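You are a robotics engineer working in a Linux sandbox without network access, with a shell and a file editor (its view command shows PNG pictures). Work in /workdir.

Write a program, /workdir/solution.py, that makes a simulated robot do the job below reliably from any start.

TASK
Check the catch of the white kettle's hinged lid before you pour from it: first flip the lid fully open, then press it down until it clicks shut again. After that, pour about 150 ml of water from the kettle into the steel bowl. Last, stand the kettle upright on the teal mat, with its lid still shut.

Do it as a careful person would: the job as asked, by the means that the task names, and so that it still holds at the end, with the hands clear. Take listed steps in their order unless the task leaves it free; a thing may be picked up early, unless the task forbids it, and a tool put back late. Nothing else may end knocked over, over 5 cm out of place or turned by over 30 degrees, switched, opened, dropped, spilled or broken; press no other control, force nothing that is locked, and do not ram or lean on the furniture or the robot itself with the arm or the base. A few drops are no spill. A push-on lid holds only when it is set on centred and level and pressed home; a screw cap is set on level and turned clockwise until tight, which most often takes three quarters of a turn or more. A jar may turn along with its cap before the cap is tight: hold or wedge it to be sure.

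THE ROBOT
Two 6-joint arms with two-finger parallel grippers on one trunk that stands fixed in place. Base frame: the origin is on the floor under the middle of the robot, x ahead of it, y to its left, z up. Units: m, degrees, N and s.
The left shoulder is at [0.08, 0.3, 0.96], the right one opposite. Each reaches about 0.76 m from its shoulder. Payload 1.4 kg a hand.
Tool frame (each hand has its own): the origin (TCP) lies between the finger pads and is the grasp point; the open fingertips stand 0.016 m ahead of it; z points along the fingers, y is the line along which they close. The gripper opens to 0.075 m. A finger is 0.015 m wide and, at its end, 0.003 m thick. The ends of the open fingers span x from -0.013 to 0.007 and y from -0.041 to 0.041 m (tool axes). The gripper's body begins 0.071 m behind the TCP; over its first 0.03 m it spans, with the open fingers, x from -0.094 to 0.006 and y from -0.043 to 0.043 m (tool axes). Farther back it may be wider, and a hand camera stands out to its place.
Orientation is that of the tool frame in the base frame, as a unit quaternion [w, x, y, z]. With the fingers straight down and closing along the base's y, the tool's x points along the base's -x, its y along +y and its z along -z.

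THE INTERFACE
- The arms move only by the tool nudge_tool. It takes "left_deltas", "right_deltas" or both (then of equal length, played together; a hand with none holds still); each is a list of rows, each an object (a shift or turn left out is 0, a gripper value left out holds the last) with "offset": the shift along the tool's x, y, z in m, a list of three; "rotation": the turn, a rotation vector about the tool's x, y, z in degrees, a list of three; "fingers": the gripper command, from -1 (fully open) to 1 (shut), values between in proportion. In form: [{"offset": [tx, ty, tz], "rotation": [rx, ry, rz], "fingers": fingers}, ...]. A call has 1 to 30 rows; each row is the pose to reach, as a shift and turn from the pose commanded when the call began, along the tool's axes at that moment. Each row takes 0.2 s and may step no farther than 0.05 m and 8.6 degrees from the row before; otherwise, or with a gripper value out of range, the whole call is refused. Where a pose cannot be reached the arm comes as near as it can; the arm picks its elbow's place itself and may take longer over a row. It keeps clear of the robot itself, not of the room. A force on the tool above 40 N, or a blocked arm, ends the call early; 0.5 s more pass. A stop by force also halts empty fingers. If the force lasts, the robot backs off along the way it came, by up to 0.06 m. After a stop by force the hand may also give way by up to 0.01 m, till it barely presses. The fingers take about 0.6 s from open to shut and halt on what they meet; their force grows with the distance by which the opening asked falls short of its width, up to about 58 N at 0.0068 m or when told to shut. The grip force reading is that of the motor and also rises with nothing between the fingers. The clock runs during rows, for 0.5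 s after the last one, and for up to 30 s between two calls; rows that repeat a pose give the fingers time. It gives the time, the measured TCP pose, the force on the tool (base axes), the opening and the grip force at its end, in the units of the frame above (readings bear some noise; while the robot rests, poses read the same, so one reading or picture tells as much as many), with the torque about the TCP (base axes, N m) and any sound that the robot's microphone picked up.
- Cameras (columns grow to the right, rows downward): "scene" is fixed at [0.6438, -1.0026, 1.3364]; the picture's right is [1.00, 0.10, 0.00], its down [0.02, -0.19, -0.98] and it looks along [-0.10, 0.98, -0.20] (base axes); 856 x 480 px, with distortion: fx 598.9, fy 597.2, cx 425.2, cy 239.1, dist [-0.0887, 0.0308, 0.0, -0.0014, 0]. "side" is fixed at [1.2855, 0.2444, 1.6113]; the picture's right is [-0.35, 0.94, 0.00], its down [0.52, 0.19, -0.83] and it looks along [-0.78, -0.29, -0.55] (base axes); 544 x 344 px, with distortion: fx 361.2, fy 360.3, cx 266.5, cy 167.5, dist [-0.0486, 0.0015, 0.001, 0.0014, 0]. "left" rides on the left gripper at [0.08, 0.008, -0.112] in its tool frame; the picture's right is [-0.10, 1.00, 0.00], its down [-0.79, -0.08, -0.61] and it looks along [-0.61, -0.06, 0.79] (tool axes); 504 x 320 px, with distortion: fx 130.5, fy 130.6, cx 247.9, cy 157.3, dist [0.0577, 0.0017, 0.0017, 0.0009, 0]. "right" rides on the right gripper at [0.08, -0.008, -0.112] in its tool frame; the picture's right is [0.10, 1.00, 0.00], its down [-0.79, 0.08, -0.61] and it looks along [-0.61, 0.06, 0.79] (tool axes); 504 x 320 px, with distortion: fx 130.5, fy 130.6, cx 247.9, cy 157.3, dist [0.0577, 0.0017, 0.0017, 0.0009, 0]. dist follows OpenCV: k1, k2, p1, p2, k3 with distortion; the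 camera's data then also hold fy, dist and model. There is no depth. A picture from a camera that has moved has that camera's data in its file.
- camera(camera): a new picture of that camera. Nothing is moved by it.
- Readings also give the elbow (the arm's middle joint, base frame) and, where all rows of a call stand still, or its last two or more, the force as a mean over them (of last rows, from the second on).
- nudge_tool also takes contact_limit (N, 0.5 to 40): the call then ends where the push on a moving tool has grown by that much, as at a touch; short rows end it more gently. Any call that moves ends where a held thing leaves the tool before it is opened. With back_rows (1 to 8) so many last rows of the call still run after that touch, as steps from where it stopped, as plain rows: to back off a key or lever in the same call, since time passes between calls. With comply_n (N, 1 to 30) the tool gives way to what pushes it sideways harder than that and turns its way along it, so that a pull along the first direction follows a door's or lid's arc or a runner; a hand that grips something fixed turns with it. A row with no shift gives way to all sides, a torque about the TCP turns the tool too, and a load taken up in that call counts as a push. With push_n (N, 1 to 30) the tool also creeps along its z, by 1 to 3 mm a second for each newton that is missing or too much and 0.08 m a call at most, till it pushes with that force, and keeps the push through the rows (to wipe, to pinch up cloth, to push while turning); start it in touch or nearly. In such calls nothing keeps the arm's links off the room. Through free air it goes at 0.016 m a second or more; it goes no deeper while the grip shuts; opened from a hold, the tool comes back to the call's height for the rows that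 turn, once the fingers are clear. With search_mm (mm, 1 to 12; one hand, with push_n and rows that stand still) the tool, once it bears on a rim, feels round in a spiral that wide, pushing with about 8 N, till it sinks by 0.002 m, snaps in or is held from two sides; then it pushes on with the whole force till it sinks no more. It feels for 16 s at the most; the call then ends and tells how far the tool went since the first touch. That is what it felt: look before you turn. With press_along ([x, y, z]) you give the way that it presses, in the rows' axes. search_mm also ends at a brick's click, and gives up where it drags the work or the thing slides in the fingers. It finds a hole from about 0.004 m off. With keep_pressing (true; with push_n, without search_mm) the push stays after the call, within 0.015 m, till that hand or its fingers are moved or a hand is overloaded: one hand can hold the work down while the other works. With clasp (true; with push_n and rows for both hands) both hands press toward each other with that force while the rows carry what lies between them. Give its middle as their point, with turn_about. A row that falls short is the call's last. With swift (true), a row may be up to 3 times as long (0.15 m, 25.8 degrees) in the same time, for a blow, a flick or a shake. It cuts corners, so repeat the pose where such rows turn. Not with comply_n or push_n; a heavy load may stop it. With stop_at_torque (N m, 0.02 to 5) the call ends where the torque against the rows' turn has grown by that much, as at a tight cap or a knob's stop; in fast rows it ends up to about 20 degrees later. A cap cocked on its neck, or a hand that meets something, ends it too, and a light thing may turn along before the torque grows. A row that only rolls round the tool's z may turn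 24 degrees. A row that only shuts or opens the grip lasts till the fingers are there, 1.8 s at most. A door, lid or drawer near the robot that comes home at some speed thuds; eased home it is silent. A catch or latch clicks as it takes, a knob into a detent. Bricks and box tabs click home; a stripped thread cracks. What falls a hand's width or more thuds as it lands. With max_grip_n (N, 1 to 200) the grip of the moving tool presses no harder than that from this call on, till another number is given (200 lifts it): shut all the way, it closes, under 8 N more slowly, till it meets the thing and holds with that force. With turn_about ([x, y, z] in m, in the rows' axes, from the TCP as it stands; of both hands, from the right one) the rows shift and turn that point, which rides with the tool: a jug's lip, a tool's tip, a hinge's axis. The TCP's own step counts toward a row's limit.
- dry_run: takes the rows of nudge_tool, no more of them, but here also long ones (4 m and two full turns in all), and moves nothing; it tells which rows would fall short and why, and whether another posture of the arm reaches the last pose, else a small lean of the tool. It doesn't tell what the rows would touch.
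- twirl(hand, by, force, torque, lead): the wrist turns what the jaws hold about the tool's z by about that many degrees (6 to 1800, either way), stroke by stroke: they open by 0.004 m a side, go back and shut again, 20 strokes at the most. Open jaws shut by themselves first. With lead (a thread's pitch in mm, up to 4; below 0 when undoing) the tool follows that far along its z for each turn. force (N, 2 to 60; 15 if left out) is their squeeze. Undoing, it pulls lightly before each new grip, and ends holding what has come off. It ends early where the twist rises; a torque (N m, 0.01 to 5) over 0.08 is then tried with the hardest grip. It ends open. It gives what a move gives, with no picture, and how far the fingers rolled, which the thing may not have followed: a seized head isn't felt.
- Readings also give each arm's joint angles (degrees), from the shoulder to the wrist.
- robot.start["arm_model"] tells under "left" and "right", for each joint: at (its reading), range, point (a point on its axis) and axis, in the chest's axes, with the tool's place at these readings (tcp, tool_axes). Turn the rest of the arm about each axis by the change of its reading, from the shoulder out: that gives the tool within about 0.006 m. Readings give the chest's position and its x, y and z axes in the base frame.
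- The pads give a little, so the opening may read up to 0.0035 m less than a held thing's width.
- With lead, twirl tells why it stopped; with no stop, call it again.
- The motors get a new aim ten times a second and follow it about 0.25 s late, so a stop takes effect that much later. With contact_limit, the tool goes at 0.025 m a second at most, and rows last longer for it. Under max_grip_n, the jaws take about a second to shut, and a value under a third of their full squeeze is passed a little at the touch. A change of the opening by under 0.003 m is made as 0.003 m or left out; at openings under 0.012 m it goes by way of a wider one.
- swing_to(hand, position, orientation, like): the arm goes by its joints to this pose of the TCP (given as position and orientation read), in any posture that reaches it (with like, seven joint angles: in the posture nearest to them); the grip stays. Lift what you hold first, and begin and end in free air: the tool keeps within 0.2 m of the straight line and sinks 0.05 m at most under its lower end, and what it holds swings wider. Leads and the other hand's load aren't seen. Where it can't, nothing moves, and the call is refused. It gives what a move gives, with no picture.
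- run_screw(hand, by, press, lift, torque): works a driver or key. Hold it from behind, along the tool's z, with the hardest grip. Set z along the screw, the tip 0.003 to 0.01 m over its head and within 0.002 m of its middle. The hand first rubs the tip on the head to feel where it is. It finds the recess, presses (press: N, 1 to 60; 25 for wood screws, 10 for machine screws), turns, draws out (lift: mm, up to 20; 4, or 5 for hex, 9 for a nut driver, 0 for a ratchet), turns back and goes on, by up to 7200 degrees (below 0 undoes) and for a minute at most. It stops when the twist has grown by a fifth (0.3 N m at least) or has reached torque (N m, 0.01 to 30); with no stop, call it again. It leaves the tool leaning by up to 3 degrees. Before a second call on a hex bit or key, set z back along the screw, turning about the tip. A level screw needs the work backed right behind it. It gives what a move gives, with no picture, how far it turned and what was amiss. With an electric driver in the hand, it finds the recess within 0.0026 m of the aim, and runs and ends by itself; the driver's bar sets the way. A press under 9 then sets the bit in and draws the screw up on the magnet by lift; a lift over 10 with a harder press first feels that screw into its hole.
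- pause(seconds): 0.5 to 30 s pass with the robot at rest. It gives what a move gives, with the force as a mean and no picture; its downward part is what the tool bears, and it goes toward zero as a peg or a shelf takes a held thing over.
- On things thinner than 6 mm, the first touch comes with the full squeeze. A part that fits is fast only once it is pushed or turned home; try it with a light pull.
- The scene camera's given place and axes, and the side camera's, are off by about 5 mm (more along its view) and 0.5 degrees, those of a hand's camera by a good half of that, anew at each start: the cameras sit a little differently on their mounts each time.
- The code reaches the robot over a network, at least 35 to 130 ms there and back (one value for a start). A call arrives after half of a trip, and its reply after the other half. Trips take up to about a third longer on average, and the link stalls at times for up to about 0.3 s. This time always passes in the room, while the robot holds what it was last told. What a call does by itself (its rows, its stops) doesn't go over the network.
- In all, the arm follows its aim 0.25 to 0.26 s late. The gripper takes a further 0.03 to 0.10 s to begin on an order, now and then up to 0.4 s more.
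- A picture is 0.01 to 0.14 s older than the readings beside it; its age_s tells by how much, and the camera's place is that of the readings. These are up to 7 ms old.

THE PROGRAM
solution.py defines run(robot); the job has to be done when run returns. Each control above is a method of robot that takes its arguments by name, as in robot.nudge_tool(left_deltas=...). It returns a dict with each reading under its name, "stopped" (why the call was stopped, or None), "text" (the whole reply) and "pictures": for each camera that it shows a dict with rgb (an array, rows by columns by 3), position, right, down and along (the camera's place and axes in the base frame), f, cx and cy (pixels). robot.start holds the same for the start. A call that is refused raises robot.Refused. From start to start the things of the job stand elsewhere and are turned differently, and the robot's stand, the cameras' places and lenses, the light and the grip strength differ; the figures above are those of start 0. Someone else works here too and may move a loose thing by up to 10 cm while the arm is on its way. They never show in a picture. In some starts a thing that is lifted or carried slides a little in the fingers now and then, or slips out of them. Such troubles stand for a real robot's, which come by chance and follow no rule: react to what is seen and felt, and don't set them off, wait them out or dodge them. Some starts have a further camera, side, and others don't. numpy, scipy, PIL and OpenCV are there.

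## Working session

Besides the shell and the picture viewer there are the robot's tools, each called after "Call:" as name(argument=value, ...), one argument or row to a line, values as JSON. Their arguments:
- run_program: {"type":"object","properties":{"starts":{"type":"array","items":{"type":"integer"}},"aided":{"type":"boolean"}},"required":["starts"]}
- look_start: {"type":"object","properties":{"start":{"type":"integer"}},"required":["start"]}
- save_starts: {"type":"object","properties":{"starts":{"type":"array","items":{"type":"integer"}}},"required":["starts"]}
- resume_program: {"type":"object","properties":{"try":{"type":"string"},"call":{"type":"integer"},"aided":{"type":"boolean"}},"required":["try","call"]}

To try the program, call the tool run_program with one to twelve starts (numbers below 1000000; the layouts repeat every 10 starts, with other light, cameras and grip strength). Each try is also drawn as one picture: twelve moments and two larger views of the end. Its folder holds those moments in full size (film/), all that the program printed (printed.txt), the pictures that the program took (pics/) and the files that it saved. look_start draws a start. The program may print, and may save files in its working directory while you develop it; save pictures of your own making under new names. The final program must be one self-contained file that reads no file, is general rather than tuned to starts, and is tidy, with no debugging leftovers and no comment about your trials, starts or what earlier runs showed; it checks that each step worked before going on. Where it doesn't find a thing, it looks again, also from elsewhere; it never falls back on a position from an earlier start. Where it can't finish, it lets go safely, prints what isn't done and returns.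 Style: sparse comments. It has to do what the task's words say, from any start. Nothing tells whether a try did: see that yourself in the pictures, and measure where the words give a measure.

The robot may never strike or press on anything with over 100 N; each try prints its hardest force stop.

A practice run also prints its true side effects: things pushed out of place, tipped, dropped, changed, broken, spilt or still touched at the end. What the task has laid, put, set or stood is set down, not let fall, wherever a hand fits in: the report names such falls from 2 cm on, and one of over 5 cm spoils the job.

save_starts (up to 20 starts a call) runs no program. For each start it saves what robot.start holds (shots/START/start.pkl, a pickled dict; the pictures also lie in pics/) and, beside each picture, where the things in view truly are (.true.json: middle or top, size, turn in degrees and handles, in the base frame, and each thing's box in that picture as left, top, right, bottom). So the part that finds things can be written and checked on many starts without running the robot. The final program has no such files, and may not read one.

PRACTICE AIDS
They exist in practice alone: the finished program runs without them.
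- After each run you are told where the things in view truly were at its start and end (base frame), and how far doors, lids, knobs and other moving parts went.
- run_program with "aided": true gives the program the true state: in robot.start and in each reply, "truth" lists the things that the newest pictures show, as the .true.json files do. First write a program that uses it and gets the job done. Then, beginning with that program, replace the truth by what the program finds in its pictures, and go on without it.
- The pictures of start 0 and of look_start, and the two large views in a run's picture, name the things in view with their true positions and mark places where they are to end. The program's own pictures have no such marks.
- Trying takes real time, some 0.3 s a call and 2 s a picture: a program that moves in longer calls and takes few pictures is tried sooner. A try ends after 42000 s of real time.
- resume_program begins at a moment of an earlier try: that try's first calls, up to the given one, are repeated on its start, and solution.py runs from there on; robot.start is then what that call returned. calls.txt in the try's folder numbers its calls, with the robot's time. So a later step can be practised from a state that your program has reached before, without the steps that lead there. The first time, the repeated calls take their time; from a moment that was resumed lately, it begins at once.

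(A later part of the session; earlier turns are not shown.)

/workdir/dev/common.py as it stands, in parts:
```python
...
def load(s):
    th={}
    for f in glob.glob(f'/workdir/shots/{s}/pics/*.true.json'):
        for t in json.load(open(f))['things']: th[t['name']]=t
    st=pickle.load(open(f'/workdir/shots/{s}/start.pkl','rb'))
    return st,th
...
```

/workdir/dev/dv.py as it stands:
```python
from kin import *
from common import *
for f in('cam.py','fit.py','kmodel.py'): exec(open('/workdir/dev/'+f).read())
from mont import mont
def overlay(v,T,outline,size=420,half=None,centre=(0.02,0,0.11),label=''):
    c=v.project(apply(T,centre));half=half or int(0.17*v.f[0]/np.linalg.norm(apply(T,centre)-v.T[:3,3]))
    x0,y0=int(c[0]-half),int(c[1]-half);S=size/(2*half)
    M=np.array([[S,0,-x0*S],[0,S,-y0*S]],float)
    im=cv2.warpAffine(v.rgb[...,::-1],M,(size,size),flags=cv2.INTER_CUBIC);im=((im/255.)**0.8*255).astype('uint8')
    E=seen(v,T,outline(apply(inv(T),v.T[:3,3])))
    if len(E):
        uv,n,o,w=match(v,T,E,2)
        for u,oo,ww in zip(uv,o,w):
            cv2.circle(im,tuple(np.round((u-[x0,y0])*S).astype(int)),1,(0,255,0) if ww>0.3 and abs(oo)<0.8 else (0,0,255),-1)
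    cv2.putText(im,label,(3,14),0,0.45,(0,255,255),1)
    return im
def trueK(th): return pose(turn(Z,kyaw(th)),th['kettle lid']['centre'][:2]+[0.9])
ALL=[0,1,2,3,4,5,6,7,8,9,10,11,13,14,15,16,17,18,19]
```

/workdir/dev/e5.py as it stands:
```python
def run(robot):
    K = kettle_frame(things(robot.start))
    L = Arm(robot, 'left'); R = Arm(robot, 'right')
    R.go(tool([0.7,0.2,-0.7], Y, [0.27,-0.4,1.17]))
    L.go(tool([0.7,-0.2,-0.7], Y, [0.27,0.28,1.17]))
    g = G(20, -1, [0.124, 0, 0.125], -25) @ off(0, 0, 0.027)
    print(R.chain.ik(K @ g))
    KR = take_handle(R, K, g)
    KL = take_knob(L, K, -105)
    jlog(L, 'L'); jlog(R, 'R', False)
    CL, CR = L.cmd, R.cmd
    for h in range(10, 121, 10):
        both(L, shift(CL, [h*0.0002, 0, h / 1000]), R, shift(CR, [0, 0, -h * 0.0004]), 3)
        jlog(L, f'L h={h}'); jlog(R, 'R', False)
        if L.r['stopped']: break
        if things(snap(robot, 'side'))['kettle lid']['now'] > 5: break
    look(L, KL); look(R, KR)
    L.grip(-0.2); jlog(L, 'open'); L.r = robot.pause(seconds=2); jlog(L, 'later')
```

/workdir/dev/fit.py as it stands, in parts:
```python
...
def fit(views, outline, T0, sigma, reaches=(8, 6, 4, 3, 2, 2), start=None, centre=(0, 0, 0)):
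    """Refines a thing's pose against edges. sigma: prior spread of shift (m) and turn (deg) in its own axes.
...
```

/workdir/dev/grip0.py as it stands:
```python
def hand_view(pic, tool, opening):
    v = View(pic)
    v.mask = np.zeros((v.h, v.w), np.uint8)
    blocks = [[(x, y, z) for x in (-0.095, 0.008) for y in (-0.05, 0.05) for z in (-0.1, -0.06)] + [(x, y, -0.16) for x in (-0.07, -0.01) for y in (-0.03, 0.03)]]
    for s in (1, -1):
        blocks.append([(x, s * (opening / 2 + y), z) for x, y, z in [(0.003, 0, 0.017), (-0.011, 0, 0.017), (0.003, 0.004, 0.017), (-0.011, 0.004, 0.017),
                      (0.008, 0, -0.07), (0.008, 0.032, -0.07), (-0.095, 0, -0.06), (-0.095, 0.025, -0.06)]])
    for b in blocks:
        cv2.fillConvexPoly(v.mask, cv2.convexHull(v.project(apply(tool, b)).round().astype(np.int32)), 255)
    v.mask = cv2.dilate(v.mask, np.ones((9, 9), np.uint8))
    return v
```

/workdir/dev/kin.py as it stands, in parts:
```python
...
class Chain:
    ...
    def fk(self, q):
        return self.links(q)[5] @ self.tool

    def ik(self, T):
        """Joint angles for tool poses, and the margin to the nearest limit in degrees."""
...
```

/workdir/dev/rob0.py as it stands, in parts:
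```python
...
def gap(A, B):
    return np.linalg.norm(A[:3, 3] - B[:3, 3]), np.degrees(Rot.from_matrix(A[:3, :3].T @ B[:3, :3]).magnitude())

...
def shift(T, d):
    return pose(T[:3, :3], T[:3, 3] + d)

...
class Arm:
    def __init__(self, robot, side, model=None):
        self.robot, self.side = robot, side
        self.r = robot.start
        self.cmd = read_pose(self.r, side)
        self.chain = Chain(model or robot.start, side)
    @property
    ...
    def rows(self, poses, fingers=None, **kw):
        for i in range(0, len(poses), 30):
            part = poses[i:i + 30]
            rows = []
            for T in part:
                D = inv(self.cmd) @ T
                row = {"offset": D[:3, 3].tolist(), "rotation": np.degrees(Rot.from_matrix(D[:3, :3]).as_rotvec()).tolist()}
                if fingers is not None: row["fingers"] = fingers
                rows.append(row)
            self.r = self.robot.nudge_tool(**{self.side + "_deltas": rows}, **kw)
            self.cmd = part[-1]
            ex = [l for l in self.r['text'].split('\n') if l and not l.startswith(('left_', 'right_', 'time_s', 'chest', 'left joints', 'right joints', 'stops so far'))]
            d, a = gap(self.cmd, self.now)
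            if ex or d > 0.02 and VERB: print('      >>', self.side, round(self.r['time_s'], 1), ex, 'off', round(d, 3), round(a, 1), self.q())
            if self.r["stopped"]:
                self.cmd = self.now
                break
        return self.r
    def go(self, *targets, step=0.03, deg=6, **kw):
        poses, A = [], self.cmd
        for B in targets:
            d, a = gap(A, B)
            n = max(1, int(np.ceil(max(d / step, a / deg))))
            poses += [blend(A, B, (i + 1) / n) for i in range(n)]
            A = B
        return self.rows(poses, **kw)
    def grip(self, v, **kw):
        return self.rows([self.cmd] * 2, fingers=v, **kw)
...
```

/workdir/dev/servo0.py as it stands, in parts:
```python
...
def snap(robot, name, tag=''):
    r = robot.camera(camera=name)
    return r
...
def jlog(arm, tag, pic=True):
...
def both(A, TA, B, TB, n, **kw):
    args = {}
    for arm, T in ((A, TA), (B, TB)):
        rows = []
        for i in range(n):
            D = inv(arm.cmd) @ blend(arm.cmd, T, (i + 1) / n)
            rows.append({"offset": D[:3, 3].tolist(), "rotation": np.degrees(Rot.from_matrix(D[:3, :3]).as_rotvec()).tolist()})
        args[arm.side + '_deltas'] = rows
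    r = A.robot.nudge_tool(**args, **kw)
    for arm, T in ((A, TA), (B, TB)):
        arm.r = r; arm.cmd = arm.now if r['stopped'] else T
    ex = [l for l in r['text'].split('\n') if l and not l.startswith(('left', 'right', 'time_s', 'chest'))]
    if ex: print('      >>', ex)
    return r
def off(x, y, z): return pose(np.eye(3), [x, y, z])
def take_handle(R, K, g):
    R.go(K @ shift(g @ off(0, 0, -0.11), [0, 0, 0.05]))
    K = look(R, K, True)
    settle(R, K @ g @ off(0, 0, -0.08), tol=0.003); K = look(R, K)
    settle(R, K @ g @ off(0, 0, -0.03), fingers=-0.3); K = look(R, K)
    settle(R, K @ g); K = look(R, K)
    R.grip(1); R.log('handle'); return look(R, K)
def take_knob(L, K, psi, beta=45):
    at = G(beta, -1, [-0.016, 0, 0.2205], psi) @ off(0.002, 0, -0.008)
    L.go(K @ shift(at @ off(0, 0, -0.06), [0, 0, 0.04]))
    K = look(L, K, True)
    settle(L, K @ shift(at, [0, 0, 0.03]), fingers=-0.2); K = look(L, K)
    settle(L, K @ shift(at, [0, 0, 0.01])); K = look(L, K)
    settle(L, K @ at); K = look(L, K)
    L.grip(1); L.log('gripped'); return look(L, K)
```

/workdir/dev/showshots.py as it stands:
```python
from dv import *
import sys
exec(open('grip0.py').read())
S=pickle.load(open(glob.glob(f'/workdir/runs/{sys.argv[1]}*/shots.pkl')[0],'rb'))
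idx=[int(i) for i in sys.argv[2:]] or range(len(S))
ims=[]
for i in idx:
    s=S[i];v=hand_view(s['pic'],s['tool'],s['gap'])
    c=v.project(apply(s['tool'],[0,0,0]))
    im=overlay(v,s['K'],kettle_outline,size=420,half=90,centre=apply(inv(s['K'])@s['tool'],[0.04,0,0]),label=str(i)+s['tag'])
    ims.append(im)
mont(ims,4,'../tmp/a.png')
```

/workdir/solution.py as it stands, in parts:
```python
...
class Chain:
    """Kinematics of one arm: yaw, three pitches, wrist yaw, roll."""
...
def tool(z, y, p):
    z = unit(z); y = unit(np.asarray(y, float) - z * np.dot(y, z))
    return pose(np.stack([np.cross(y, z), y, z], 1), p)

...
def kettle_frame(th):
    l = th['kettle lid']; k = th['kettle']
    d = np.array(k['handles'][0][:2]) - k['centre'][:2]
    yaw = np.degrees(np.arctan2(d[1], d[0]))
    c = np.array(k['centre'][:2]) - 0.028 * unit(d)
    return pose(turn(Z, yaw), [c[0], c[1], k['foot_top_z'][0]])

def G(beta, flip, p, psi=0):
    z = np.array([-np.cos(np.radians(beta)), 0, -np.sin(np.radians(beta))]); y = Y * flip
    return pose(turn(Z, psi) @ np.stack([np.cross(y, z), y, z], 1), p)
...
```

```bash
cd /workdir/runs; grep -v "kettle {\|  lid " $(ls -d 008*)/printed.txt | cut -c1-400
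```

```text
      >> right 0.9 ['right hand out of reach, approached as far as the arm can: row 2 (row 2: joint 4 at its end (1 is at the shoulder); short by 0.021 m and 6.0 degrees)'] off 0.14 41.0 [-37.   -1.1  90.   87.5  85.9 -36.8]
           t=0.9 r p=[ 0.2417 -0.4551  1.045 ] dp=[ -28.3  -55.1 -125. ] dr=[-9.6 39.6 -4.5] F=[-2.2, 1.9, -3.1] M=[-0.04, -0.01, -0.05] gap=0.0751 gf=0.0 stop=None
           t=3.1 l p=[0.2689 0.2785 1.1659] dp=[-1.1 -1.5 -4.1] dr=[-0.   1.   0.2] F=[-0.5, -3.1, -3.7] M=[0.03, 0.02, 0.11] gap=0.0751 gf=0.1 stop=None
[ 0.2826 -0.3751  1.1633] (array([-40.3871, -17.174 ,  82.3279,  84.7723,  49.7056, -37.5016]), np.float64(3.227690666105218))
      >> right 3.9 [] off 0.149 40.5 [-34.6  -4.1  95.9  83.9  82.5 -37.1]
           t=3.9 r p=[ 0.2475 -0.4352  1.0317] dp=[ -35.1058  -60.0613 -131.6388] dr=[-9.6 39.1 -4.6] F=[4.1, -2.7, 3.2] M=[-0.03, 0.08, -0.02] gap=0.0751 gf=0.0 stop=None
[ 0.2952 -0.3503  1.1567] (array([-33.7808, -20.8876,  88.5667,  77.3303,  49.8299, -32.7101]), np.float64(10.66972883023027))
      >> right 4.6 [] off 0.162 40.6 [-31.7  -6.4 102.   79.7  79.3 -36.8]
           t=4.6 r p=[ 0.254  -0.4139  1.0136] dp=[ -41.2117  -63.6226 -143.0775] dr=[-9.6 39.2 -4.5] F=[0.8, 1.8, -1.0] M=[-0.06, 0.03, -0.05] gap=0.0751 gf=0.2 stop=None
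[ 0.3078 -0.3254  1.15  ] (array([-26.9134, -23.9679,  94.3576,  69.5093,  50.6125, -27.893 ]), np.float64(18.490732454218175))
      >> right 5.4 [] off 0.174 40.6 [-28.4  -8.5 107.9  75.3  76.2 -36.5]
           t=5.4 r p=[ 0.2598 -0.3919  0.9963] dp=[ -48.0175  -66.4839 -153.7163] dr=[-9.7 39.2 -4.2] F=[2.1, -2.9, 2.4] M=[-0.05, 0.07, 0.1] gap=0.0751 gf=0.0 stop=None
[ 0.3204 -0.3006  1.1434] (array([-20.0324, -26.2908,  99.6718,  61.5357,  51.9142, -23.4616]), np.float64(26.464279315805356))
      >> right 6.2 [] off 0.186 40.7 [-25.1 -10.5 113.5  70.5  73.1 -35.3]
           t=6.2 r p=[ 0.2651 -0.3697  0.9799] dp=[ -55.3234  -69.1453 -163.4551] dr=[-9.6 39.3 -4.5] F=[2.3, -1.2, 1.0] M=[-0.04, 0.06, -0.08] gap=0.0751 gf=0.1 stop=None
[ 0.333  -0.2757  1.1367] (array([-13.387 , -27.7589, 104.4657,  53.5864,  53.5098, -19.7191]), np.float64(34.41363649524942))
      >> right 7.0 [] off 0.198 40.5 [-21.1 -12.3 119.3  64.9  70.2 -34. ]
           t=7.0 r p=[ 0.2711 -0.3458  0.9622] dp=[ -61.9292  -70.1066 -174.4938] dr=[-9.9 39.  -4.4] F=[4.7, -4.7, 2.1] M=[-0.04, 0.1, 0.07] gap=0.0751 gf=0.1 stop=None
[ 0.3456 -0.2508  1.13  ] (array([ -7.181 , -28.3204, 108.7039,  45.7487,  55.1506, -16.8113]), np.float64(42.251318747596))
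      >> right 7.8 [] off 0.211 40.6 [-17.2 -13.2 124.5  58.9  67.3 -32.4]
           t=7.8 r p=[ 0.276  -0.3225  0.9441] dp=[ -69.6351  -71.6679 -185.9326] dr=[-9.6 39.3 -4.2] F=[2.4, -2.7, 0.7] M=[-0.03, 0.01, 0.04] gap=0.0751 gf=0.1 stop=None
[ 0.3582 -0.226   1.1234] (array([ -1.5446, -27.9645, 112.3597,  38.0404,  56.6244, -14.7463]), np.float64(49.959630230584196))
      >> right 8.5 [] off 0.223 40.5 [-13.  -13.5 129.4  52.   65.  -30.2]
           t=8.5 r p=[ 0.2828 -0.2997  0.927 ] dp=[ -75.4409  -73.7292 -196.3714] dr=[-9.9 39.  -4.5] F=[0.5, -1.9, 0.6] M=[0.01, 0.05, 0.06] gap=0.0751 gf=0.2 stop=None
[ 0.3708 -0.2011  1.1167] (array([  3.4673, -26.7088, 115.4063,  30.4527,  57.785 , -13.4464]), np.float64(55.785038355150846))
      >> right 9.3 [] off 0.233 40.0 [ -9.1 -13.4 133.6  44.6  62.3 -28.4]
           t=9.3 r p=[ 0.2903 -0.2776  0.9121] dp=[ -80.5468  -76.4905 -204.6101] dr=[-9.9 38.5 -4.6] F=[-1.2, -0.2, 2.0] M=[-0.06, 0.06, -0.05] gap=0.0751 gf=0.1 stop=None
[ 0.3835 -0.1762  1.11  ] (array([  7.8593, -24.5902, 117.81  ,  22.9873,  58.5532, -12.7969]), np.float64(56.55316414717139))
      >> right 10.3 ['stopped in row 1 (right hand): the force on the tool passed its limit at 40 N (the readings are from after the stop); the commanded pose is now the measured one'] off 0.245 41.4 [ -6.5 -12.6 136.6  39.5  60.9 -27.4]
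           t=10.3 r p=[ 0.2925 -0.2628  0.8995] dp=[0. 0. 0.] dr=[0. 0. 0.] F=[-0.1, -0.6, -0.1] M=[0.01, 0.04, 0.0] gap=0.0751 gf=0.1 stop=stopped in row 1 (right hand): the force on the tool passed its limit at 40 N (the readings are from after the stop); the commanded pose is now the measured one
```

```bash
cd /workdir/dev; python3 - <<'EOF'
s=open('rob0.py').read()
s=s.replace("""            if self.r["stopped"]:
                self.cmd = self.now
                break
""","""            if 'out of reach' in self.r['text']:
                raise RuntimeError(self.r['text'])
            if self.r["stopped"]:
                self.cmd = self.now
                break
""")
s=s.replace("    def grip(self, v","""    def move(self, *targets, step=0.03, deg=6, **kw):
        poses, A = [], self.cmd
        for B in targets:
            (qa, _), (qb, m) = self.chain.ik(A), self.chain.ik(B)
            assert m > 0, (qb, m)
            qa = np.clip(qa, self.chain.lo + 0.5, self.chain.hi - 0.5)
            n = 1
            while True:
                P = list(self.chain.fk(np.linspace(qa, qb, n + 1)[1:]))
                if all(gap(a, b)[0] < step and gap(a, b)[1] < deg for a, b in zip([A] + P, P)): break
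                n += 1
            poses += P[:-1] + [B]
            A = B
        return self.rows(poses, **kw)
    def grip(self, v""")
open('rob0.py','w').write(s)
s=open('servo0.py').read()
s=s.replace("R.go(K @ shift(g @ off(0, 0, -0.11)","R.move(K @ shift(g @ off(0, 0, -0.11)").replace("L.go(K @ shift(at @ off(0, 0, -0.06)","L.move(K @ shift(at @ off(0, 0, -0.06)")
s=s.replace("    if ex: print('      >>', ex)\n    return r","    if ex: print('      >>', ex)\n    if 'out of reach' in r['text']: raise RuntimeError(r['text'])\n    return r")
open('servo0.py','w').write(s)
s=open('e5.py').read()
s=s.replace("R.go(tool","R.move(tool").replace("L.go(tool","L.move(tool")
open('e5.py','w').write(s)
EOF
./mk.sh cam.py fit.py kmodel.py grip0.py servo0.py e5.py
```

```text
(no output)
```

Call:
run_program(
  starts=[4],
  aided=true,
)

```text
start 4: the program crashed; ended at 0 s after 0 calls; force stops 0; side effects: none; picture: runs/009_start4/film.png
truly, at the start (base frame, m): kettle lid middle [0.493, 0.021, 1.099], turned to -0.0 degrees (shut 0.0, open 82.0); kettle middle [0.484, -0.006, 0.998], turned -109.0 degrees; steel mixing bowl middle [0.51, -0.353, 0.962], turned 2.0 degrees; silicone mat middle [0.7, -0.058, 0.903], turned -90.0 degrees; silicone spatula middle [0.468, -0.631, 0.906], turned -90.0 degrees; kettle switch middle [0.384, 0.004, 0.922], turned to -0.0 degrees (shut 0.0, open 14.0); rinsing beaker middle [0.724, 0.248, 0.963], turned -82.0 degrees; medium glass beaker middle [0.701, 0.121, 0.947], turned -102.0 degrees
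truly, at the end (base frame, m): kettle lid middle [0.493, 0.021, 1.099], turned to -0.0 degrees (shut 0.0, open 82.0); kettle middle [0.484, -0.006, 0.998], turned -109.0 degrees; steel mixing bowl middle [0.51, -0.353, 0.962], turned 2.0 degrees; silicone mat middle [0.7, -0.058, 0.903], turned -90.0 degrees; silicone spatula middle [0.468, -0.631, 0.906], turned -90.0 degrees; kettle switch middle [0.384, 0.004, 0.922], turned to -0.0 degrees (shut 0.0, open 14.0); rinsing beaker middle [0.724, 0.248, 0.963], turned -82.0 degrees; medium glass beaker middle [0.701, 0.121, 0.947], turned -102.0 degrees
truly, parts that move: kettle lid turns from 0 (shut) to 82 (open) degrees: -0 at the start, -0 to -0 on the way, -0 at the end; kettle switch turns from 0 (shut) to 14 (open) degrees: -0 at the start, -0 to -0 on the way, -0 at the end
Traceback (most recent call last):
  File "solution.py", line 499, in run
    R.move(tool([0.7,0.2,-0.7], Y, [0.27,-0.4,1.17]))
    ~~~~~~^^^^^^^^^^^^^^^^^^^^^^^^^^^^^^^^^^^^^^^^^^^
  File "solution.py", line 167, in move
    assert m > 0, (qb, m)
           ^^^^^
AssertionError: (array([-46.5331, -12.9351,  75.6137,  91.6538,  50.2629, -41.8602]), np.float64(-3.653810796206244))
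```

```bash
cd /workdir/runs; grep -v "kettle {" $(ls -d 009*)/printed.txt | cut -c1-250 | head -28
```

```text
Traceback (most recent call last):
  File "solution.py", line 499, in run
    R.move(tool([0.7,0.2,-0.7], Y, [0.27,-0.4,1.17]))
    ~~~~~~^^^^^^^^^^^^^^^^^^^^^^^^^^^^^^^^^^^^^^^^^^^
  File "solution.py", line 167, in move
    assert m > 0, (qb, m)
           ^^^^^
AssertionError: (array([-46.5331, -12.9351,  75.6137,  91.6538,  50.2629, -41.8602]), np.float64(-3.653810796206244))
```

```bash
cd /workdir/dev; python3 - <<'EOF'
s=open('e5.py').read()
s=s.replace("tool([0.7,0.2,-0.7], Y, [0.27,-0.4,1.17])","R.chain.fk([-10,-30,85,65,90,0])").replace("tool([0.7,-0.2,-0.7], Y, [0.27,0.28,1.17])","L.chain.fk([0,-30,80,65,90,0])")
open('e5.py','w').write(s)
EOF
./mk.sh cam.py fit.py kmodel.py grip0.py servo0.py e5.py
python3 - <<'EOF'
import sys;sys.path.insert(0,'/workdir/dev')
exec(open('/workdir/solution.py').read())
from common import *
st,th=load(4);K=kettle_frame(th);L=Chain(st,'left');R=Chain(st,'right')
print(R.fk([-10,-30,85,65,90,0])[:3,3],L.fk([0,-30,80,65,90,0])[:3,3])
at = G(45, -1, [-0.016, 0, 0.2205], -105) @ off(0.002, 0, -0.008)
for T in(at,shift(at @ off(0, 0, -0.06), [0, 0, 0.04]),shift(at,[0.02,0,0.06]),shift(at,[0.02,0,0.12])): print(L.ik(K@T))
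for b in(30,35):
  at = G(b, -1, [-0.016, 0, 0.2205], -105) @ off(0.002, 0, -0.008)
  for T in(at,shift(at @ off(0, 0, -0.06), [0, 0, 0.04]),shift(at,[0.02,0,0.06]),shift(at,[0.02,0,0.12])): print(b,L.ik(K@T))
EOF
```

```text
[ 0.2967 -0.3418  1.2201] [0.2963 0.2999 1.2506]
(array([30.2028, 31.4177, 38.4885, 65.1937, 86.6218, -3.3859]), np.float64(9.257364175065097))
(array([29.6655, 34.2217, 13.7578, 87.144 , 86.2426, -3.7673]), np.float64(-35.31440950208681))
(array([32.868 , 39.5089, 13.7578, 81.7529, 88.5046, -1.4978]), np.float64(-47.25671527597225))
(array([32.868 , 35.857 , 13.7578, 85.4048, 88.5046, -1.4978]), np.float64(-108.84763729385607))
30 (array([29.7491, 11.9731, 77.3546, 30.7761, 85.4688, -2.6243]), np.float64(57.223867214282876))
30 (array([28.9294,  6.6461, 66.3754, 47.1174, 84.7597, -3.0372]), np.float64(40.88258873309019))
30 (array([32.6691, 19.4779, 52.6945, 47.8479, 87.9961, -1.1593]), np.float64(28.823908867408093))
30 (array([32.6691, 34.4863, 13.7578, 71.7762, 87.9961, -1.1593]), np.float64(-26.72172415373577))
35 (array([29.8984, 16.758 , 67.4003, 40.948 , 85.8366, -2.9234]), np.float64(47.05200900138357))
35 (array([29.1756, 14.7046, 50.7097, 59.7244, 85.2454, -3.3405]), np.float64(25.628951594412698))
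35 (array([32.7345, 29.0318, 33.4309, 62.5581, 88.1582, -1.292 ]), np.float64(4.255732769709825))
35 (array([32.7345, 34.7852, 13.7578, 76.4778, 88.1582, -1.292 ]), np.float64(-53.49205575634522))
```

```bash
cd /workdir/dev; sed -i 's/take_knob(L, K, -105)/take_knob(L, K, -105, 20)/' e5.py; sed -i 's/psi) @ off(0.002, 0, -0.008)/psi) @ off(0.002, 0, -0.008 if beta > 30 else -0.005)/' servo0.py; ./mk.sh cam.py fit.py kmodel.py grip0.py servo0.py e5.py
```

```text
(no output)
```

Call:
run_program(
  starts=[4],
  aided=true,
)

```text
start 4: the program crashed; ended at 73 s after 91 calls; force stops 0; side effects: kettle is still touched; picture: runs/010_start4/film.png
truly, at the start (base frame, m): kettle lid middle [0.493, 0.021, 1.099], turned to -0.0 degrees (shut 0.0, open 82.0); kettle middle [0.484, -0.006, 0.998], turned -109.0 degrees; steel mixing bowl middle [0.51, -0.353, 0.962], turned 2.0 degrees; silicone mat middle [0.7, -0.058, 0.903], turned -90.0 degrees; silicone spatula middle [0.468, -0.631, 0.906], turned -90.0 degrees; kettle switch middle [0.384, 0.004, 0.922], turned to -0.0 degrees (shut 0.0, open 14.0); rinsing beaker middle [0.724, 0.248, 0.963], turned -82.0 degrees; medium glass beaker middle [0.701, 0.121, 0.947], turned -102.0 degrees
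truly, at the end (base frame, m): kettle lid middle [0.531, 0.013, 1.105], turned to 2.8 degrees (shut 0.0, open 82.0); kettle middle [0.515, -0.003, 1.0], turned -134.0 degrees; steel mixing bowl middle [0.51, -0.353, 0.962], turned 2.0 degrees; silicone mat middle [0.705, -0.062, 0.903], turned -91.0 degrees; kettle switch middle [0.431, 0.05, 0.923], turned to 0.0 degrees (shut 0.0, open 14.0); medium glass beaker middle [0.701, 0.121, 0.947], turned -102.0 degrees; rinsing beaker middle [0.724, 0.248, 0.963], turned -82.0 degrees
truly, parts that move: kettle lid turns from 0 (shut) to 82 (open) degrees: -0 at the start, -0 to 2.8 on the way, 2.8 at the end; kettle switch turns from 0 (shut) to 14 (open) degrees: -0 at the start, -0 to -0 on the way, 0 at the end
: the held thing left the tool; the commanded pose is now the measured one']
L h=90   dp [0. 0. 0.] dq [ 0.0 -0.3  0.5 -0.3 -0.1  0.1] tau [-0.09 -0.04 -0.17 -0.22  0.02 -0.03] Jz [-0.52 -0.38 -0.19 -0.01  0.00] F [0.8, -0.2, 0.4] gap 0.0 lid 2.8 [0.53, 0.02, 1.105] tilt 4 foot 0.895
R        dp [-2.  3.  1.] dq [ 0.2 -0.0  0.1 -0.4 -0.7  0.3] tau [ 0.09  0.09 -0.04  0.18 -0.07  0.10] Jz [-0.47 -0.44 -0.20 -0.02  0.00] F [0.5, 0.3, 0.7] gap 0.0184 
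L h=100  dp [-2. -1.  2.] dq [ 0.0 -1.6  2.7 -2.1 -0.2  0.3] tau [-0.16 -0.05  0.28  0.56  0.01  0.03] Jz [-0.52 -0.36 -0.19 -0.01  0.00] F [-2.2, 1.5, -1.4] gap 0.0 lid 2.8 [0.529, 0.015, 1.105] tilt 3 foot 0.896
R        dp [-3. 15. 33.] dq [ 0.5 -1.8 -1.5 -1.5 -3.3  2.1] tau [ 0.79 -1.20 -1.60 -0.52 -0.37  0.27] Jz [-0.47 -0.44 -0.20 -0.02  0.00] F [1.2, 2.2, 3.8] gap 0.0184 
Traceback (most recent call last):
  File "solution.py", line 508, in run
    both(L, shift(CL, [h*0.0002, 0, h / 1000]), R, shift(CR, [0, 0, -h * 0.0004]), 3)
    ~~~~^^^^^^^^^^^^^^^^^^^^^^^^^^^^^^^^^^^^^^^^^^^^^^^^^^^^^^^^^^^^^^^^^^^^^^^^^^^^^
  File "solution.py", line 478, in both
    if 'out of reach' in r['text']: raise RuntimeError(r['text'])
                                    ^^^^^^^^^^^^^^^^^^^^^^^^^^^^^
RuntimeError: time_s: 72.5
left_position: [0.5342, 0.0465, 1.219]
left_orientation: [0.505, 0.259, 0.806, -0.169]
left_wrist_force: [-2.3, 0.7, -1.0]
left_moment: [-0.11, -0.1, 0.0]
left_finger_gap: 0.0
left_grip_force: 32.7
left_joint angles: [25.4, 37.3, 0.0, 16.4, 62.2, 80.1, -4.1]
left_elbow: [0.2229, 0.2231, 1.1699]
left hand out of reach, approached as far as the arm can: row 1 (row 1: the arm can't take that pose from this posture; short by 0.004 m and 0.0 degrees)
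right_position: [0.4823, -0.0416, 1.015]
right_orientation: [0.543, -0.298, 0.737, 0.271]
right_wrist_force: [-8.3, -0.6, 12.0]
right_moment: [-1.04, 0.83, -0.78]
right_finger_gap: 0.0184
right_grip_force: 51.4
right_joint angles: [23.8, 7.5, 0.0, 119.6, -20.3, 66.1, -2.4]
right_elbow: [0.1099, -0.278, 1.2221]
left joints allow a turn about the tool's z of: [110.0, -120.0]
right joints allow a turn about the tool's z of: [120.0, -110.0]
chest position: [-0.0002, -0.0001, 0.96]
chest axes: [[1.0, 0.0, 0.0002], [0.0, 1.0, 0.0], [-0.0002, 0.0, 1.0]]
```

```bash
cd /workdir/runs; grep -v "kettle {" $(ls -d 010*)/printed.txt | cut -c1-250 | head -28
```

```text
(array([ 21.5103,   1.1741, 121.6844, -11.2099,  67.988 ,  -8.4571]), np.float64(53.31561667483217))
   look  0.68 203 K [0.4987 0.04   0.8979] up [ 0.0433 -0.0276  0.9987] tool in K [ 0.216  -0.0402  0.2069] z [-0.847   0.4168 -0.3299]
   look  0.73 140 K [0.5007 0.039  0.8996] up [ 0.0436 -0.0352  0.9984] tool in K [ 0.1688 -0.0239  0.1426] z [-0.8531  0.393  -0.3432]
   look  0.76 128 K [0.5005 0.0381 0.9019] up [ 0.0422 -0.0367  0.9984] tool in K [ 0.1251 -0.0006  0.1238] z [-0.8518  0.3889 -0.351 ]
   look  0.7 109 K [0.5016 0.0417 0.9036] up [ 0.0444 -0.0474  0.9979] tool in K [0.1044 0.0104 0.1153] z [-0.8303  0.4128 -0.3744]
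handle     t=17.9 r p=[ 0.4714 -0.0504  1.0141] dp=[-12.6259   5.827   -7.737 ] dr=[-1.   1.2  2.4] F=[-4.8, 0.9, 0.6] M=[-0.31, -0.1, 0.11] gap=0.0194 gf=50.6 stop=None
      lid -0.0 [0.516, 0.021, 1.102] [[0.525, 0.034, 1.126]]
   look  0.2 87 K [0.5024 0.0283 0.9106] up [ 0.0458 -0.0238  0.9987] tool in K [ 0.0841 -0.0043  0.1038] z [-0.8719  0.3332 -0.3589]
   look  0.51 135 K [0.4952 0.036  0.8966] up [ 0.0769 -0.049   0.9958] tool in K [-0.022  -0.0841  0.2809] z [ 0.2226  0.9415 -0.2529]
   look  0.41 127 K [0.49   0.0443 0.8976] up [ 0.1135 -0.0725  0.9909] tool in K [-0.0134 -0.0071  0.2512] z [ 0.2596  0.9192 -0.2962]
   look  0.46 128 K [0.4954 0.0408 0.8962] up [ 0.096  -0.0602  0.9936] tool in K [-0.0177 -0.0067  0.2325] z [ 0.234   0.9045 -0.3565]
   look  0.4 114 K [0.5036 0.0377 0.8955] up [ 0.0714 -0.0491  0.9962] tool in K [-0.0166 -0.0076  0.2197] z [ 0.2187  0.9006 -0.3757]
gripped    t=32.1 l p=[0.5192 0.0471 1.1165] dp=[ 3.5622 -0.0715 -0.1821] dr=[ 0.2 -0.2  0.6] F=[0.9, -0.8, 0.0] M=[-0.01, 0.04, 0.05] gap=0.0224 gf=50.7 stop=None
      lid 0.0 [0.517, 0.022, 1.101] [[0.526, 0.034, 1.125]]
   look  0.4 102 K [0.5084 0.0354 0.8961] up [ 0.0513 -0.0424  0.9978] tool in K [-0.019  -0.009   0.2199] z [ 0.1862  0.9037 -0.3855]
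L        dp [ 4. -0. -0.] dq [ 0.1  0.7 -0.8  0.2  0.7  0.0] tau [-0.67  0.77  0.44  0.07  0.23  0.00] Jz [-0.50 -0.44 -0.19 -0.01 -0.00] F [1.4, 0.6, -1.3] gap 0.0224 lid 0.0 [0.517, 0.022, 1.101] tilt 2 foot 0.897
R        dp [-13.   8.  -8.] dq [ 1.0 -0.4  0.9  1.6 -1.6 -1.1] tau [ 1.35 -0.41  0.65  0.44 -0.52 -0.23] Jz [-0.46 -0.43 -0.19 -0.02  0.00] F [-4.5, 0.2, 0.4] gap 0.019 
L h=10   dp [  1.   1. -10.] dq [ 0.1  0.5  0.6  0.2  0.8 -0.0] tau [ 0.26  2.23  2.89  1.64 -0.06  0.02] Jz [-0.50 -0.44 -0.19 -0.01 -0.00] F [-3.8, 1.5, -5.9] gap 0.0224 lid 0.0 [0.516, 0.022, 1.101] tilt 2 foot 0.897
R        dp [-14.   8.  -5.] dq [ 1.1 -0.7  0.3  2.5 -2.0 -1.5] tau [ 1.33 -0.77 -0.06  0.18 -0.45 -0.28] Jz [-0.46 -0.43 -0.19 -0.02  0.00] F [-3.2, 0.9, 1.8] gap 0.019 
L h=20   dp [ -2.   2. -19.] dq [ 0.2  0.8  1.2  1.0  0.8 -0.3] tau [ 0.72  2.78  3.06  1.60 -0.11 -0.00] Jz [-0.50 -0.43 -0.19 -0.01  0.00] F [-3.3, 0.1, -6.7] gap 0.0224 lid 0.0 [0.515, 0.023, 1.101] tilt 2 foot 0.897
R        dp [-15.   9.  -1.] dq [ 1.1 -0.9 -0.1  3.0 -2.3 -1.5] tau [ 1.49 -1.26 -0.50  0.04 -0.51 -0.25] Jz [-0.46 -0.43 -0.19 -0.02  0.00] F [-3.4, 1.2, 3.1] gap 0.0187 
L h=30   dp [ -4.   2. -28.] dq [ 0.3  0.9  2.2  1.4  0.8 -0.4] tau [ 0.39  3.43  3.79  2.04  0.04 -0.04] Jz [-0.50 -0.42 -0.18 -0.01  0.00] F [-3.9, 1.1, -8.3] gap 0.0224 lid 0.0 [0.515, 0.023, 1.101] tilt 2 foot 0.897
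R        dp [-15.  10.   3.] dq [ 1.1 -1.2 -0.3  2.9 -2.5 -1.5] tau [ 1.03 -2.09 -1.37 -0.26 -0.37 -0.29] Jz [-0.46 -0.43 -0.19 -0.02  0.00] F [-2.7, 0.5, 5.4] gap 0.0187 
L h=40   dp [ -6.   2. -37.] dq [ 0.3  1.2  2.5  2.4  0.9 -0.4] tau [ 0.45  3.50  3.80  2.09  0.02 -0.06] Jz [-0.50 -0.42 -0.18 -0.01  0.00] F [-4.0, 1.1, -8.4] gap 0.0224 lid 0.0 [0.515, 0.023, 1.101] tilt 2 foot 0.897
R        dp [-14.  10.   7.] dq [ 1.1 -1.5 -0.4  2.8 -2.5 -1.3] tau [ 1.74 -2.20 -0.99 -0.01 -0.69 -0.16] Jz [-0.46 -0.43 -0.19 -0.02  0.00] F [-4.9, 0.9, 5.5] gap 0.0187 
L h=50   dp [ -7.   3. -45.] dq [ 0.3  1.8  2.3  3.8  0.9 -0.5] tau [ 0.94  4.15  4.32  2.39 -0.03 -0.03] Jz [-0.50 -0.41 -0.17 -0.01  0.00] F [-4.8, 0.3, -9.8] gap 0.0224 lid 0.1 [0.516, 0.023, 1.102] tilt 3 foot 0.896
R        dp [-12.  11.  10.] dq [ 1.1 -1.4 -0.6  2.0 -2.5 -1.2] tau [ 1.10 -2.21 -1.26 -0.24 -0.42 -0.23] Jz [-0.46 -0.43 -0.20 -0.02  0.00] F [-3.5, 0.3, 5.4] gap 0.0187 
L h=60   dp [ -8.   3. -53.] dq [ 0.5  2.1  2.8  4.4  0.9 -0.4] tau [ 0.52  5.12  4.94  2.65  0.10 -0.07] Jz [-0.50 -0.40 -0.17 -0.01  0.00] F [-4.2, 1.0, -11.6] gap 0.0224 lid 0.1 [0.518, 0.023, 1.102] tilt 3 foot 0.895
```

```bash
cd /workdir/runs; grep -v "kettle {" $(ls -d 010*)/printed.txt | cut -c1-250 | sed -n 29,37p; cd ../dev; python3 showshots.py 010 1 2 3 4 7 8 9
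```

```text
R        dp [-10.  12.  14.] dq [ 1.0 -1.4 -0.9  1.4 -2.6 -1.1] tau [ 1.10 -2.49 -1.18 -0.20 -0.61 -0.15] Jz [-0.46 -0.43 -0.20 -0.02  0.00] F [-4.5, -0.6, 5.8] gap 0.0187 
L h=70   dp [ -9.   3. -60.] dq [ 0.5  2.1  3.8  5.0  0.9 -0.5] tau [ 0.69  5.78  5.60  3.15  0.07 -0.01] Jz [-0.50 -0.39 -0.16 -0.01  0.00] F [-5.6, 1.3, -13.4] gap 0.0224 lid 0.1 [0.518, 0.024, 1.104] tilt 4 foot 0.895
R        dp [-8. 14. 17.] dq [ 1.1 -1.3 -0.6 -0.1 -2.6 -0.8] tau [ 0.88 -2.13 -1.34 -0.40 -0.44 -0.14] Jz [-0.47 -0.43 -0.20 -0.02  0.00] F [-2.7, 0.1, 5.0] gap 0.0187 
L h=80   dp [-11.   3. -68.] dq [ 0.5  2.7  3.5  6.4  0.9 -0.4] tau [ 0.36  6.33  5.90  3.46  0.14 -0.05] Jz [-0.50 -0.38 -0.16 -0.01  0.00] F [-5.8, 2.3, -14.6] gap 0.0224 lid 0.2 [0.519, 0.024, 1.104] tilt 5 foot 0.894
R        dp [-6. 15. 21.] dq [ 1.1 -1.4 -0.9 -0.6 -2.6 -0.6] tau [ 1.12 -1.66 -0.87 -0.25 -0.56 -0.09] Jz [-0.47 -0.44 -0.20 -0.02  0.00] F [-3.0, 0.4, 3.7] gap 0.0187 
      >> ['stopped in row 3 (left hand): the held thing left the tool; the commanded pose is now the measured one']
L h=90   dp [0. 0. 0.] dq [ 0.0 -0.3  0.5 -0.3 -0.1  0.1] tau [-0.09 -0.04 -0.17 -0.22  0.02 -0.03] Jz [-0.52 -0.38 -0.19 -0.01  0.00] F [0.8, -0.2, 0.4] gap 0.0 lid 2.8 [0.53, 0.02, 1.105] tilt 4 foot 0.895
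R        dp [-2.  3.  1.] dq [ 0.2 -0.0  0.1 -0.4 -0.7  0.3] tau [ 0.09  0.09 -0.04  0.18 -0.07  0.10] Jz [-0.47 -0.44 -0.20 -0.02  0.00] F [0.5, 0.3, 0.7] gap 0.0184 
L h=100  dp [-2. -1.  2.] dq [ 0.0 -1.6  2.7 -2.1 -0.2  0.3] tau [-0.16 -0.05  0.28  0.56  0.01  0.03] Jz [-0.52 -0.36 -0.19 -0.01  0.00] F [-2.2, 1.5, -1.4] gap 0.0 lid 2.8 [0.529, 0.015, 1.105] tilt 3 foot 0.896
```

View /workdir/tmp/a.png

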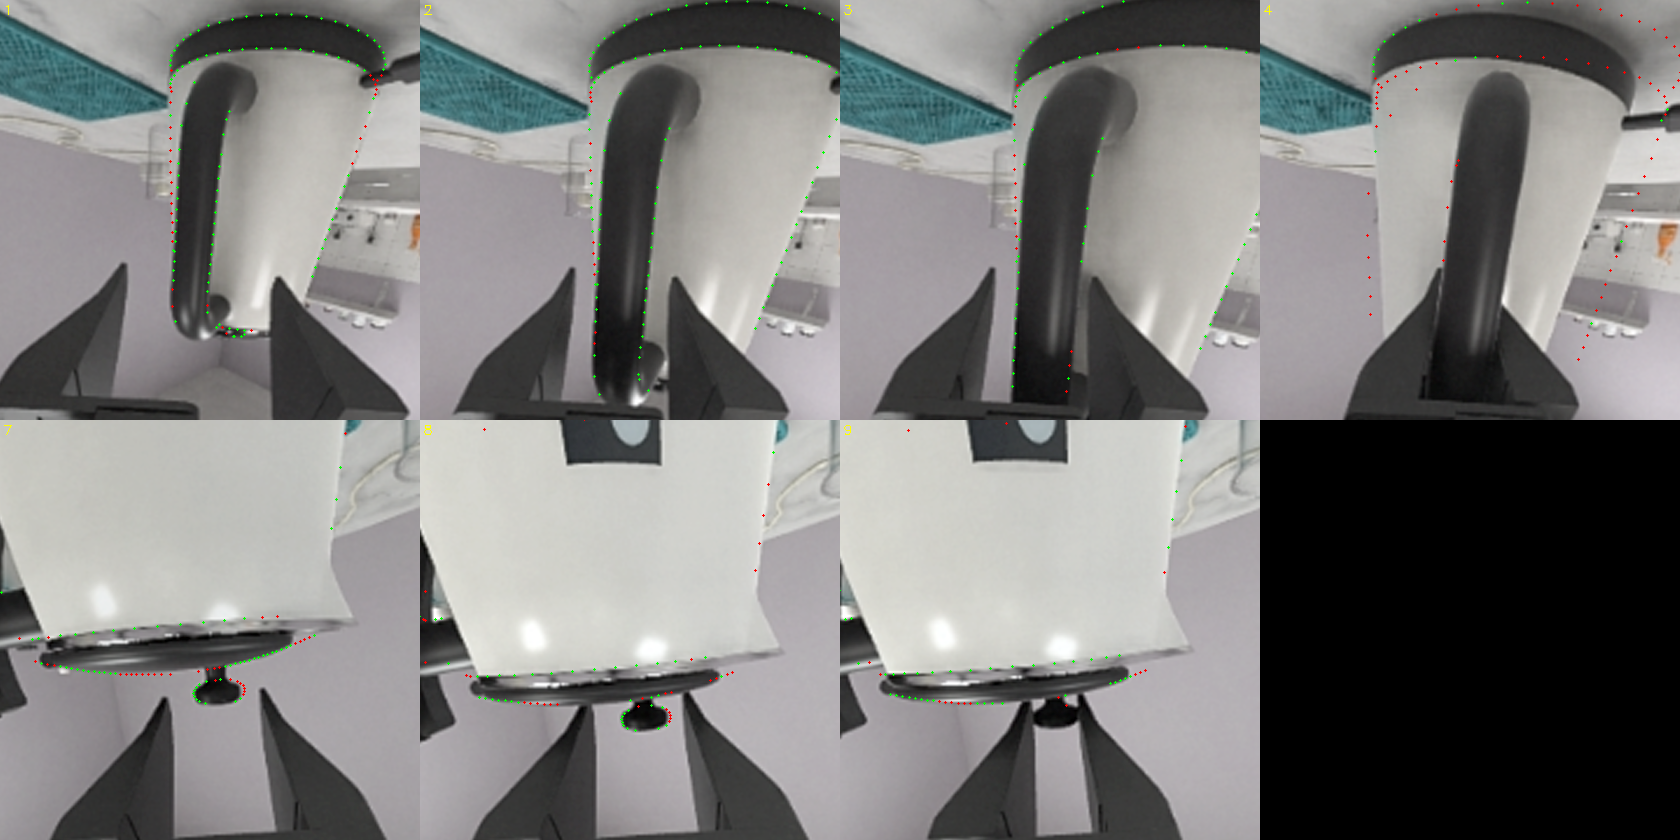

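```bash
cd /workdir/dev; tail -14 ../runs/010_start4/calls.txt | tr '\n' ';'; python3 - <<'EOF'
s=open('rob0.py').read()
s=s.replace("Chain(model or robot.start, side)","Chain(robot.start if 'arm_model' in robot.start else pickle.load(open('/workdir/shots/4/start.pkl', 'rb')), side)")
open('rob0.py','w').write(s)
EOF
cat > e7.py <<'EOF'
def run(robot):
    print(robot.start.keys())
    L = Arm(robot, 'left'); R = Arm(robot, 'right')
    jlog(L, 'L'); L.cmd = L.now
    for h in range(12):
        L.go(shift(L.cmd, [0, 0, 0.002])); st = L.r['stopped']
        jlog(L, f'L h={h}'); snap(robot, 'left')
        if st: break
EOF
./mk.sh cam.py fit.py kmodel.py grip0.py servo0.py e7.py
```

```text
78 62.4 s camera;79 63.6 s pause;80 63.6 s camera;81 65.7 s nudge_tool;82 66.8 s pause;83 66.9 s camera;84 68.0 s pause;85 68.1 s camera;86 69.3 s nudge_tool;87 70.4 s pause;88 70.5 s camera;89 71.7 s pause;90 71.7 s camera;91 72.5 s nudge_tool;
```

Call:
resume_program(
  try="010_start4",
  call=80,
  aided=true,
)

```text
start 4: the program ran to its end; ended at 71 s after 14 calls; force stops 0; side effects: kettle is still touched; picture: runs/011_start4/film.png
truly, at the start (base frame, m): kettle lid middle [0.493, 0.021, 1.099], turned to -0.0 degrees (shut 0.0, open 82.0); kettle middle [0.484, -0.006, 0.998], turned -109.0 degrees; steel mixing bowl middle [0.51, -0.353, 0.962], turned 2.0 degrees; silicone mat middle [0.7, -0.058, 0.903], turned -90.0 degrees; silicone spatula middle [0.468, -0.631, 0.906], turned -90.0 degrees; kettle switch middle [0.384, 0.004, 0.922], turned to -0.0 degrees (shut 0.0, open 14.0); rinsing beaker middle [0.724, 0.248, 0.963], turned -82.0 degrees; medium glass beaker middle [0.701, 0.121, 0.947], turned -102.0 degrees
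truly, at the end (base frame, m): kettle lid middle [0.526, 0.02, 1.106], turned to 2.8 degrees (shut 0.0, open 82.0); kettle middle [0.512, 0.006, 1.001], turned -130.0 degrees; steel mixing bowl middle [0.51, -0.353, 0.962], turned 2.0 degrees; silicone mat middle [0.7, -0.058, 0.903], turned -90.0 degrees; kettle switch middle [0.425, 0.055, 0.925], turned to 0.0 degrees (shut 0.0, open 14.0); medium glass beaker middle [0.701, 0.121, 0.947], turned -102.0 degrees; rinsing beaker middle [0.724, 0.248, 0.963], turned -82.0 degrees
truly, parts that move: kettle lid turns from 0 (shut) to 82 (open) degrees: -0 at the start, -0 to 17.8 on the way, 2.8 at the end; kettle switch turns from 0 (shut) to 14 (open) degrees: -0 at the start, -0 to -0 on the way, 0 at the end
dict_keys(['stopped', 'text', 'time_s', 'left_position', 'left_orientation', 'left_wrist_force', 'left_moment', 'left_finger_gap', 'left_grip_force', 'left_joint angles', 'left_elbow', 'right_position', 'right_orientation', 'right_wrist_force', 'right_moment', 'right_finger_gap', 'right_grip_force', 'right_joint angles', 'right_elbow', 'chest position', 'chest axes', 'taken', 'truth', 'pictures', 'arm_model'])
L        dp [0. 0. 0.] dq [ 0.0 -0.0 -0.0 -0.0 -0.1 -0.0] tau [ 0.76  6.30  5.56  3.02  0.02 -0.03] Jz [-0.50 -0.38 -0.16 -0.01  0.00] F [-4.7, 0.8, -14.1] gap 0.0224 lid 0.2 [0.519, 0.024, 1.104] tilt 5 foot 0.894
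L h=0    dp [ 0.  0. -2.] dq [ 0.0  0.1  0.1  0.1 -0.1 -0.0] tau [ 1.55  6.75  6.03  3.39 -0.21  0.02] Jz [-0.50 -0.37 -0.16 -0.01  0.00] F [-6.1, -0.1, -15.2] gap 0.0224 lid 0.2 [0.519, 0.024, 1.104] tilt 5 foot 0.894
      >> left 67.7 [] off 0.021 4.4 [26.3 29.7 40.7 56.1 78.6 -4.7]
L h=1    dp [ 6. -5. 57.] dq [-0.4 -2.4 -3.0 -5.2 -1.6  1.1] tau [-0.08  0.91  0.94  0.72 -0.03  0.12] Jz [-0.51 -0.39 -0.19 -0.01  0.00] F [-0.9, 0.7, -1.9] gap 0.0 lid 2.8 [0.527, 0.019, 1.106] tilt 5 foot 0.893
      >> left 70.0 ['stopped in row 1 (left hand): the held thing left the tool; the commanded pose is now the measured one'] off 0.057 10.5 [25.8 27.4 39.8 51.8 80.  -3.6]
L h=2    dp [0. 0. 0.] dq [-0.0  0.2 -0.3  0.1 -0.0  0.0] tau [-0.58 -0.06 -0.33 -0.40  0.20 -0.07] Jz [-0.51 -0.39 -0.19 -0.01  0.00] F [1.9, 0.2, 0.9] gap 0.0 lid 2.8 [0.526, 0.02, 1.106] tilt 4 foot 0.894
```

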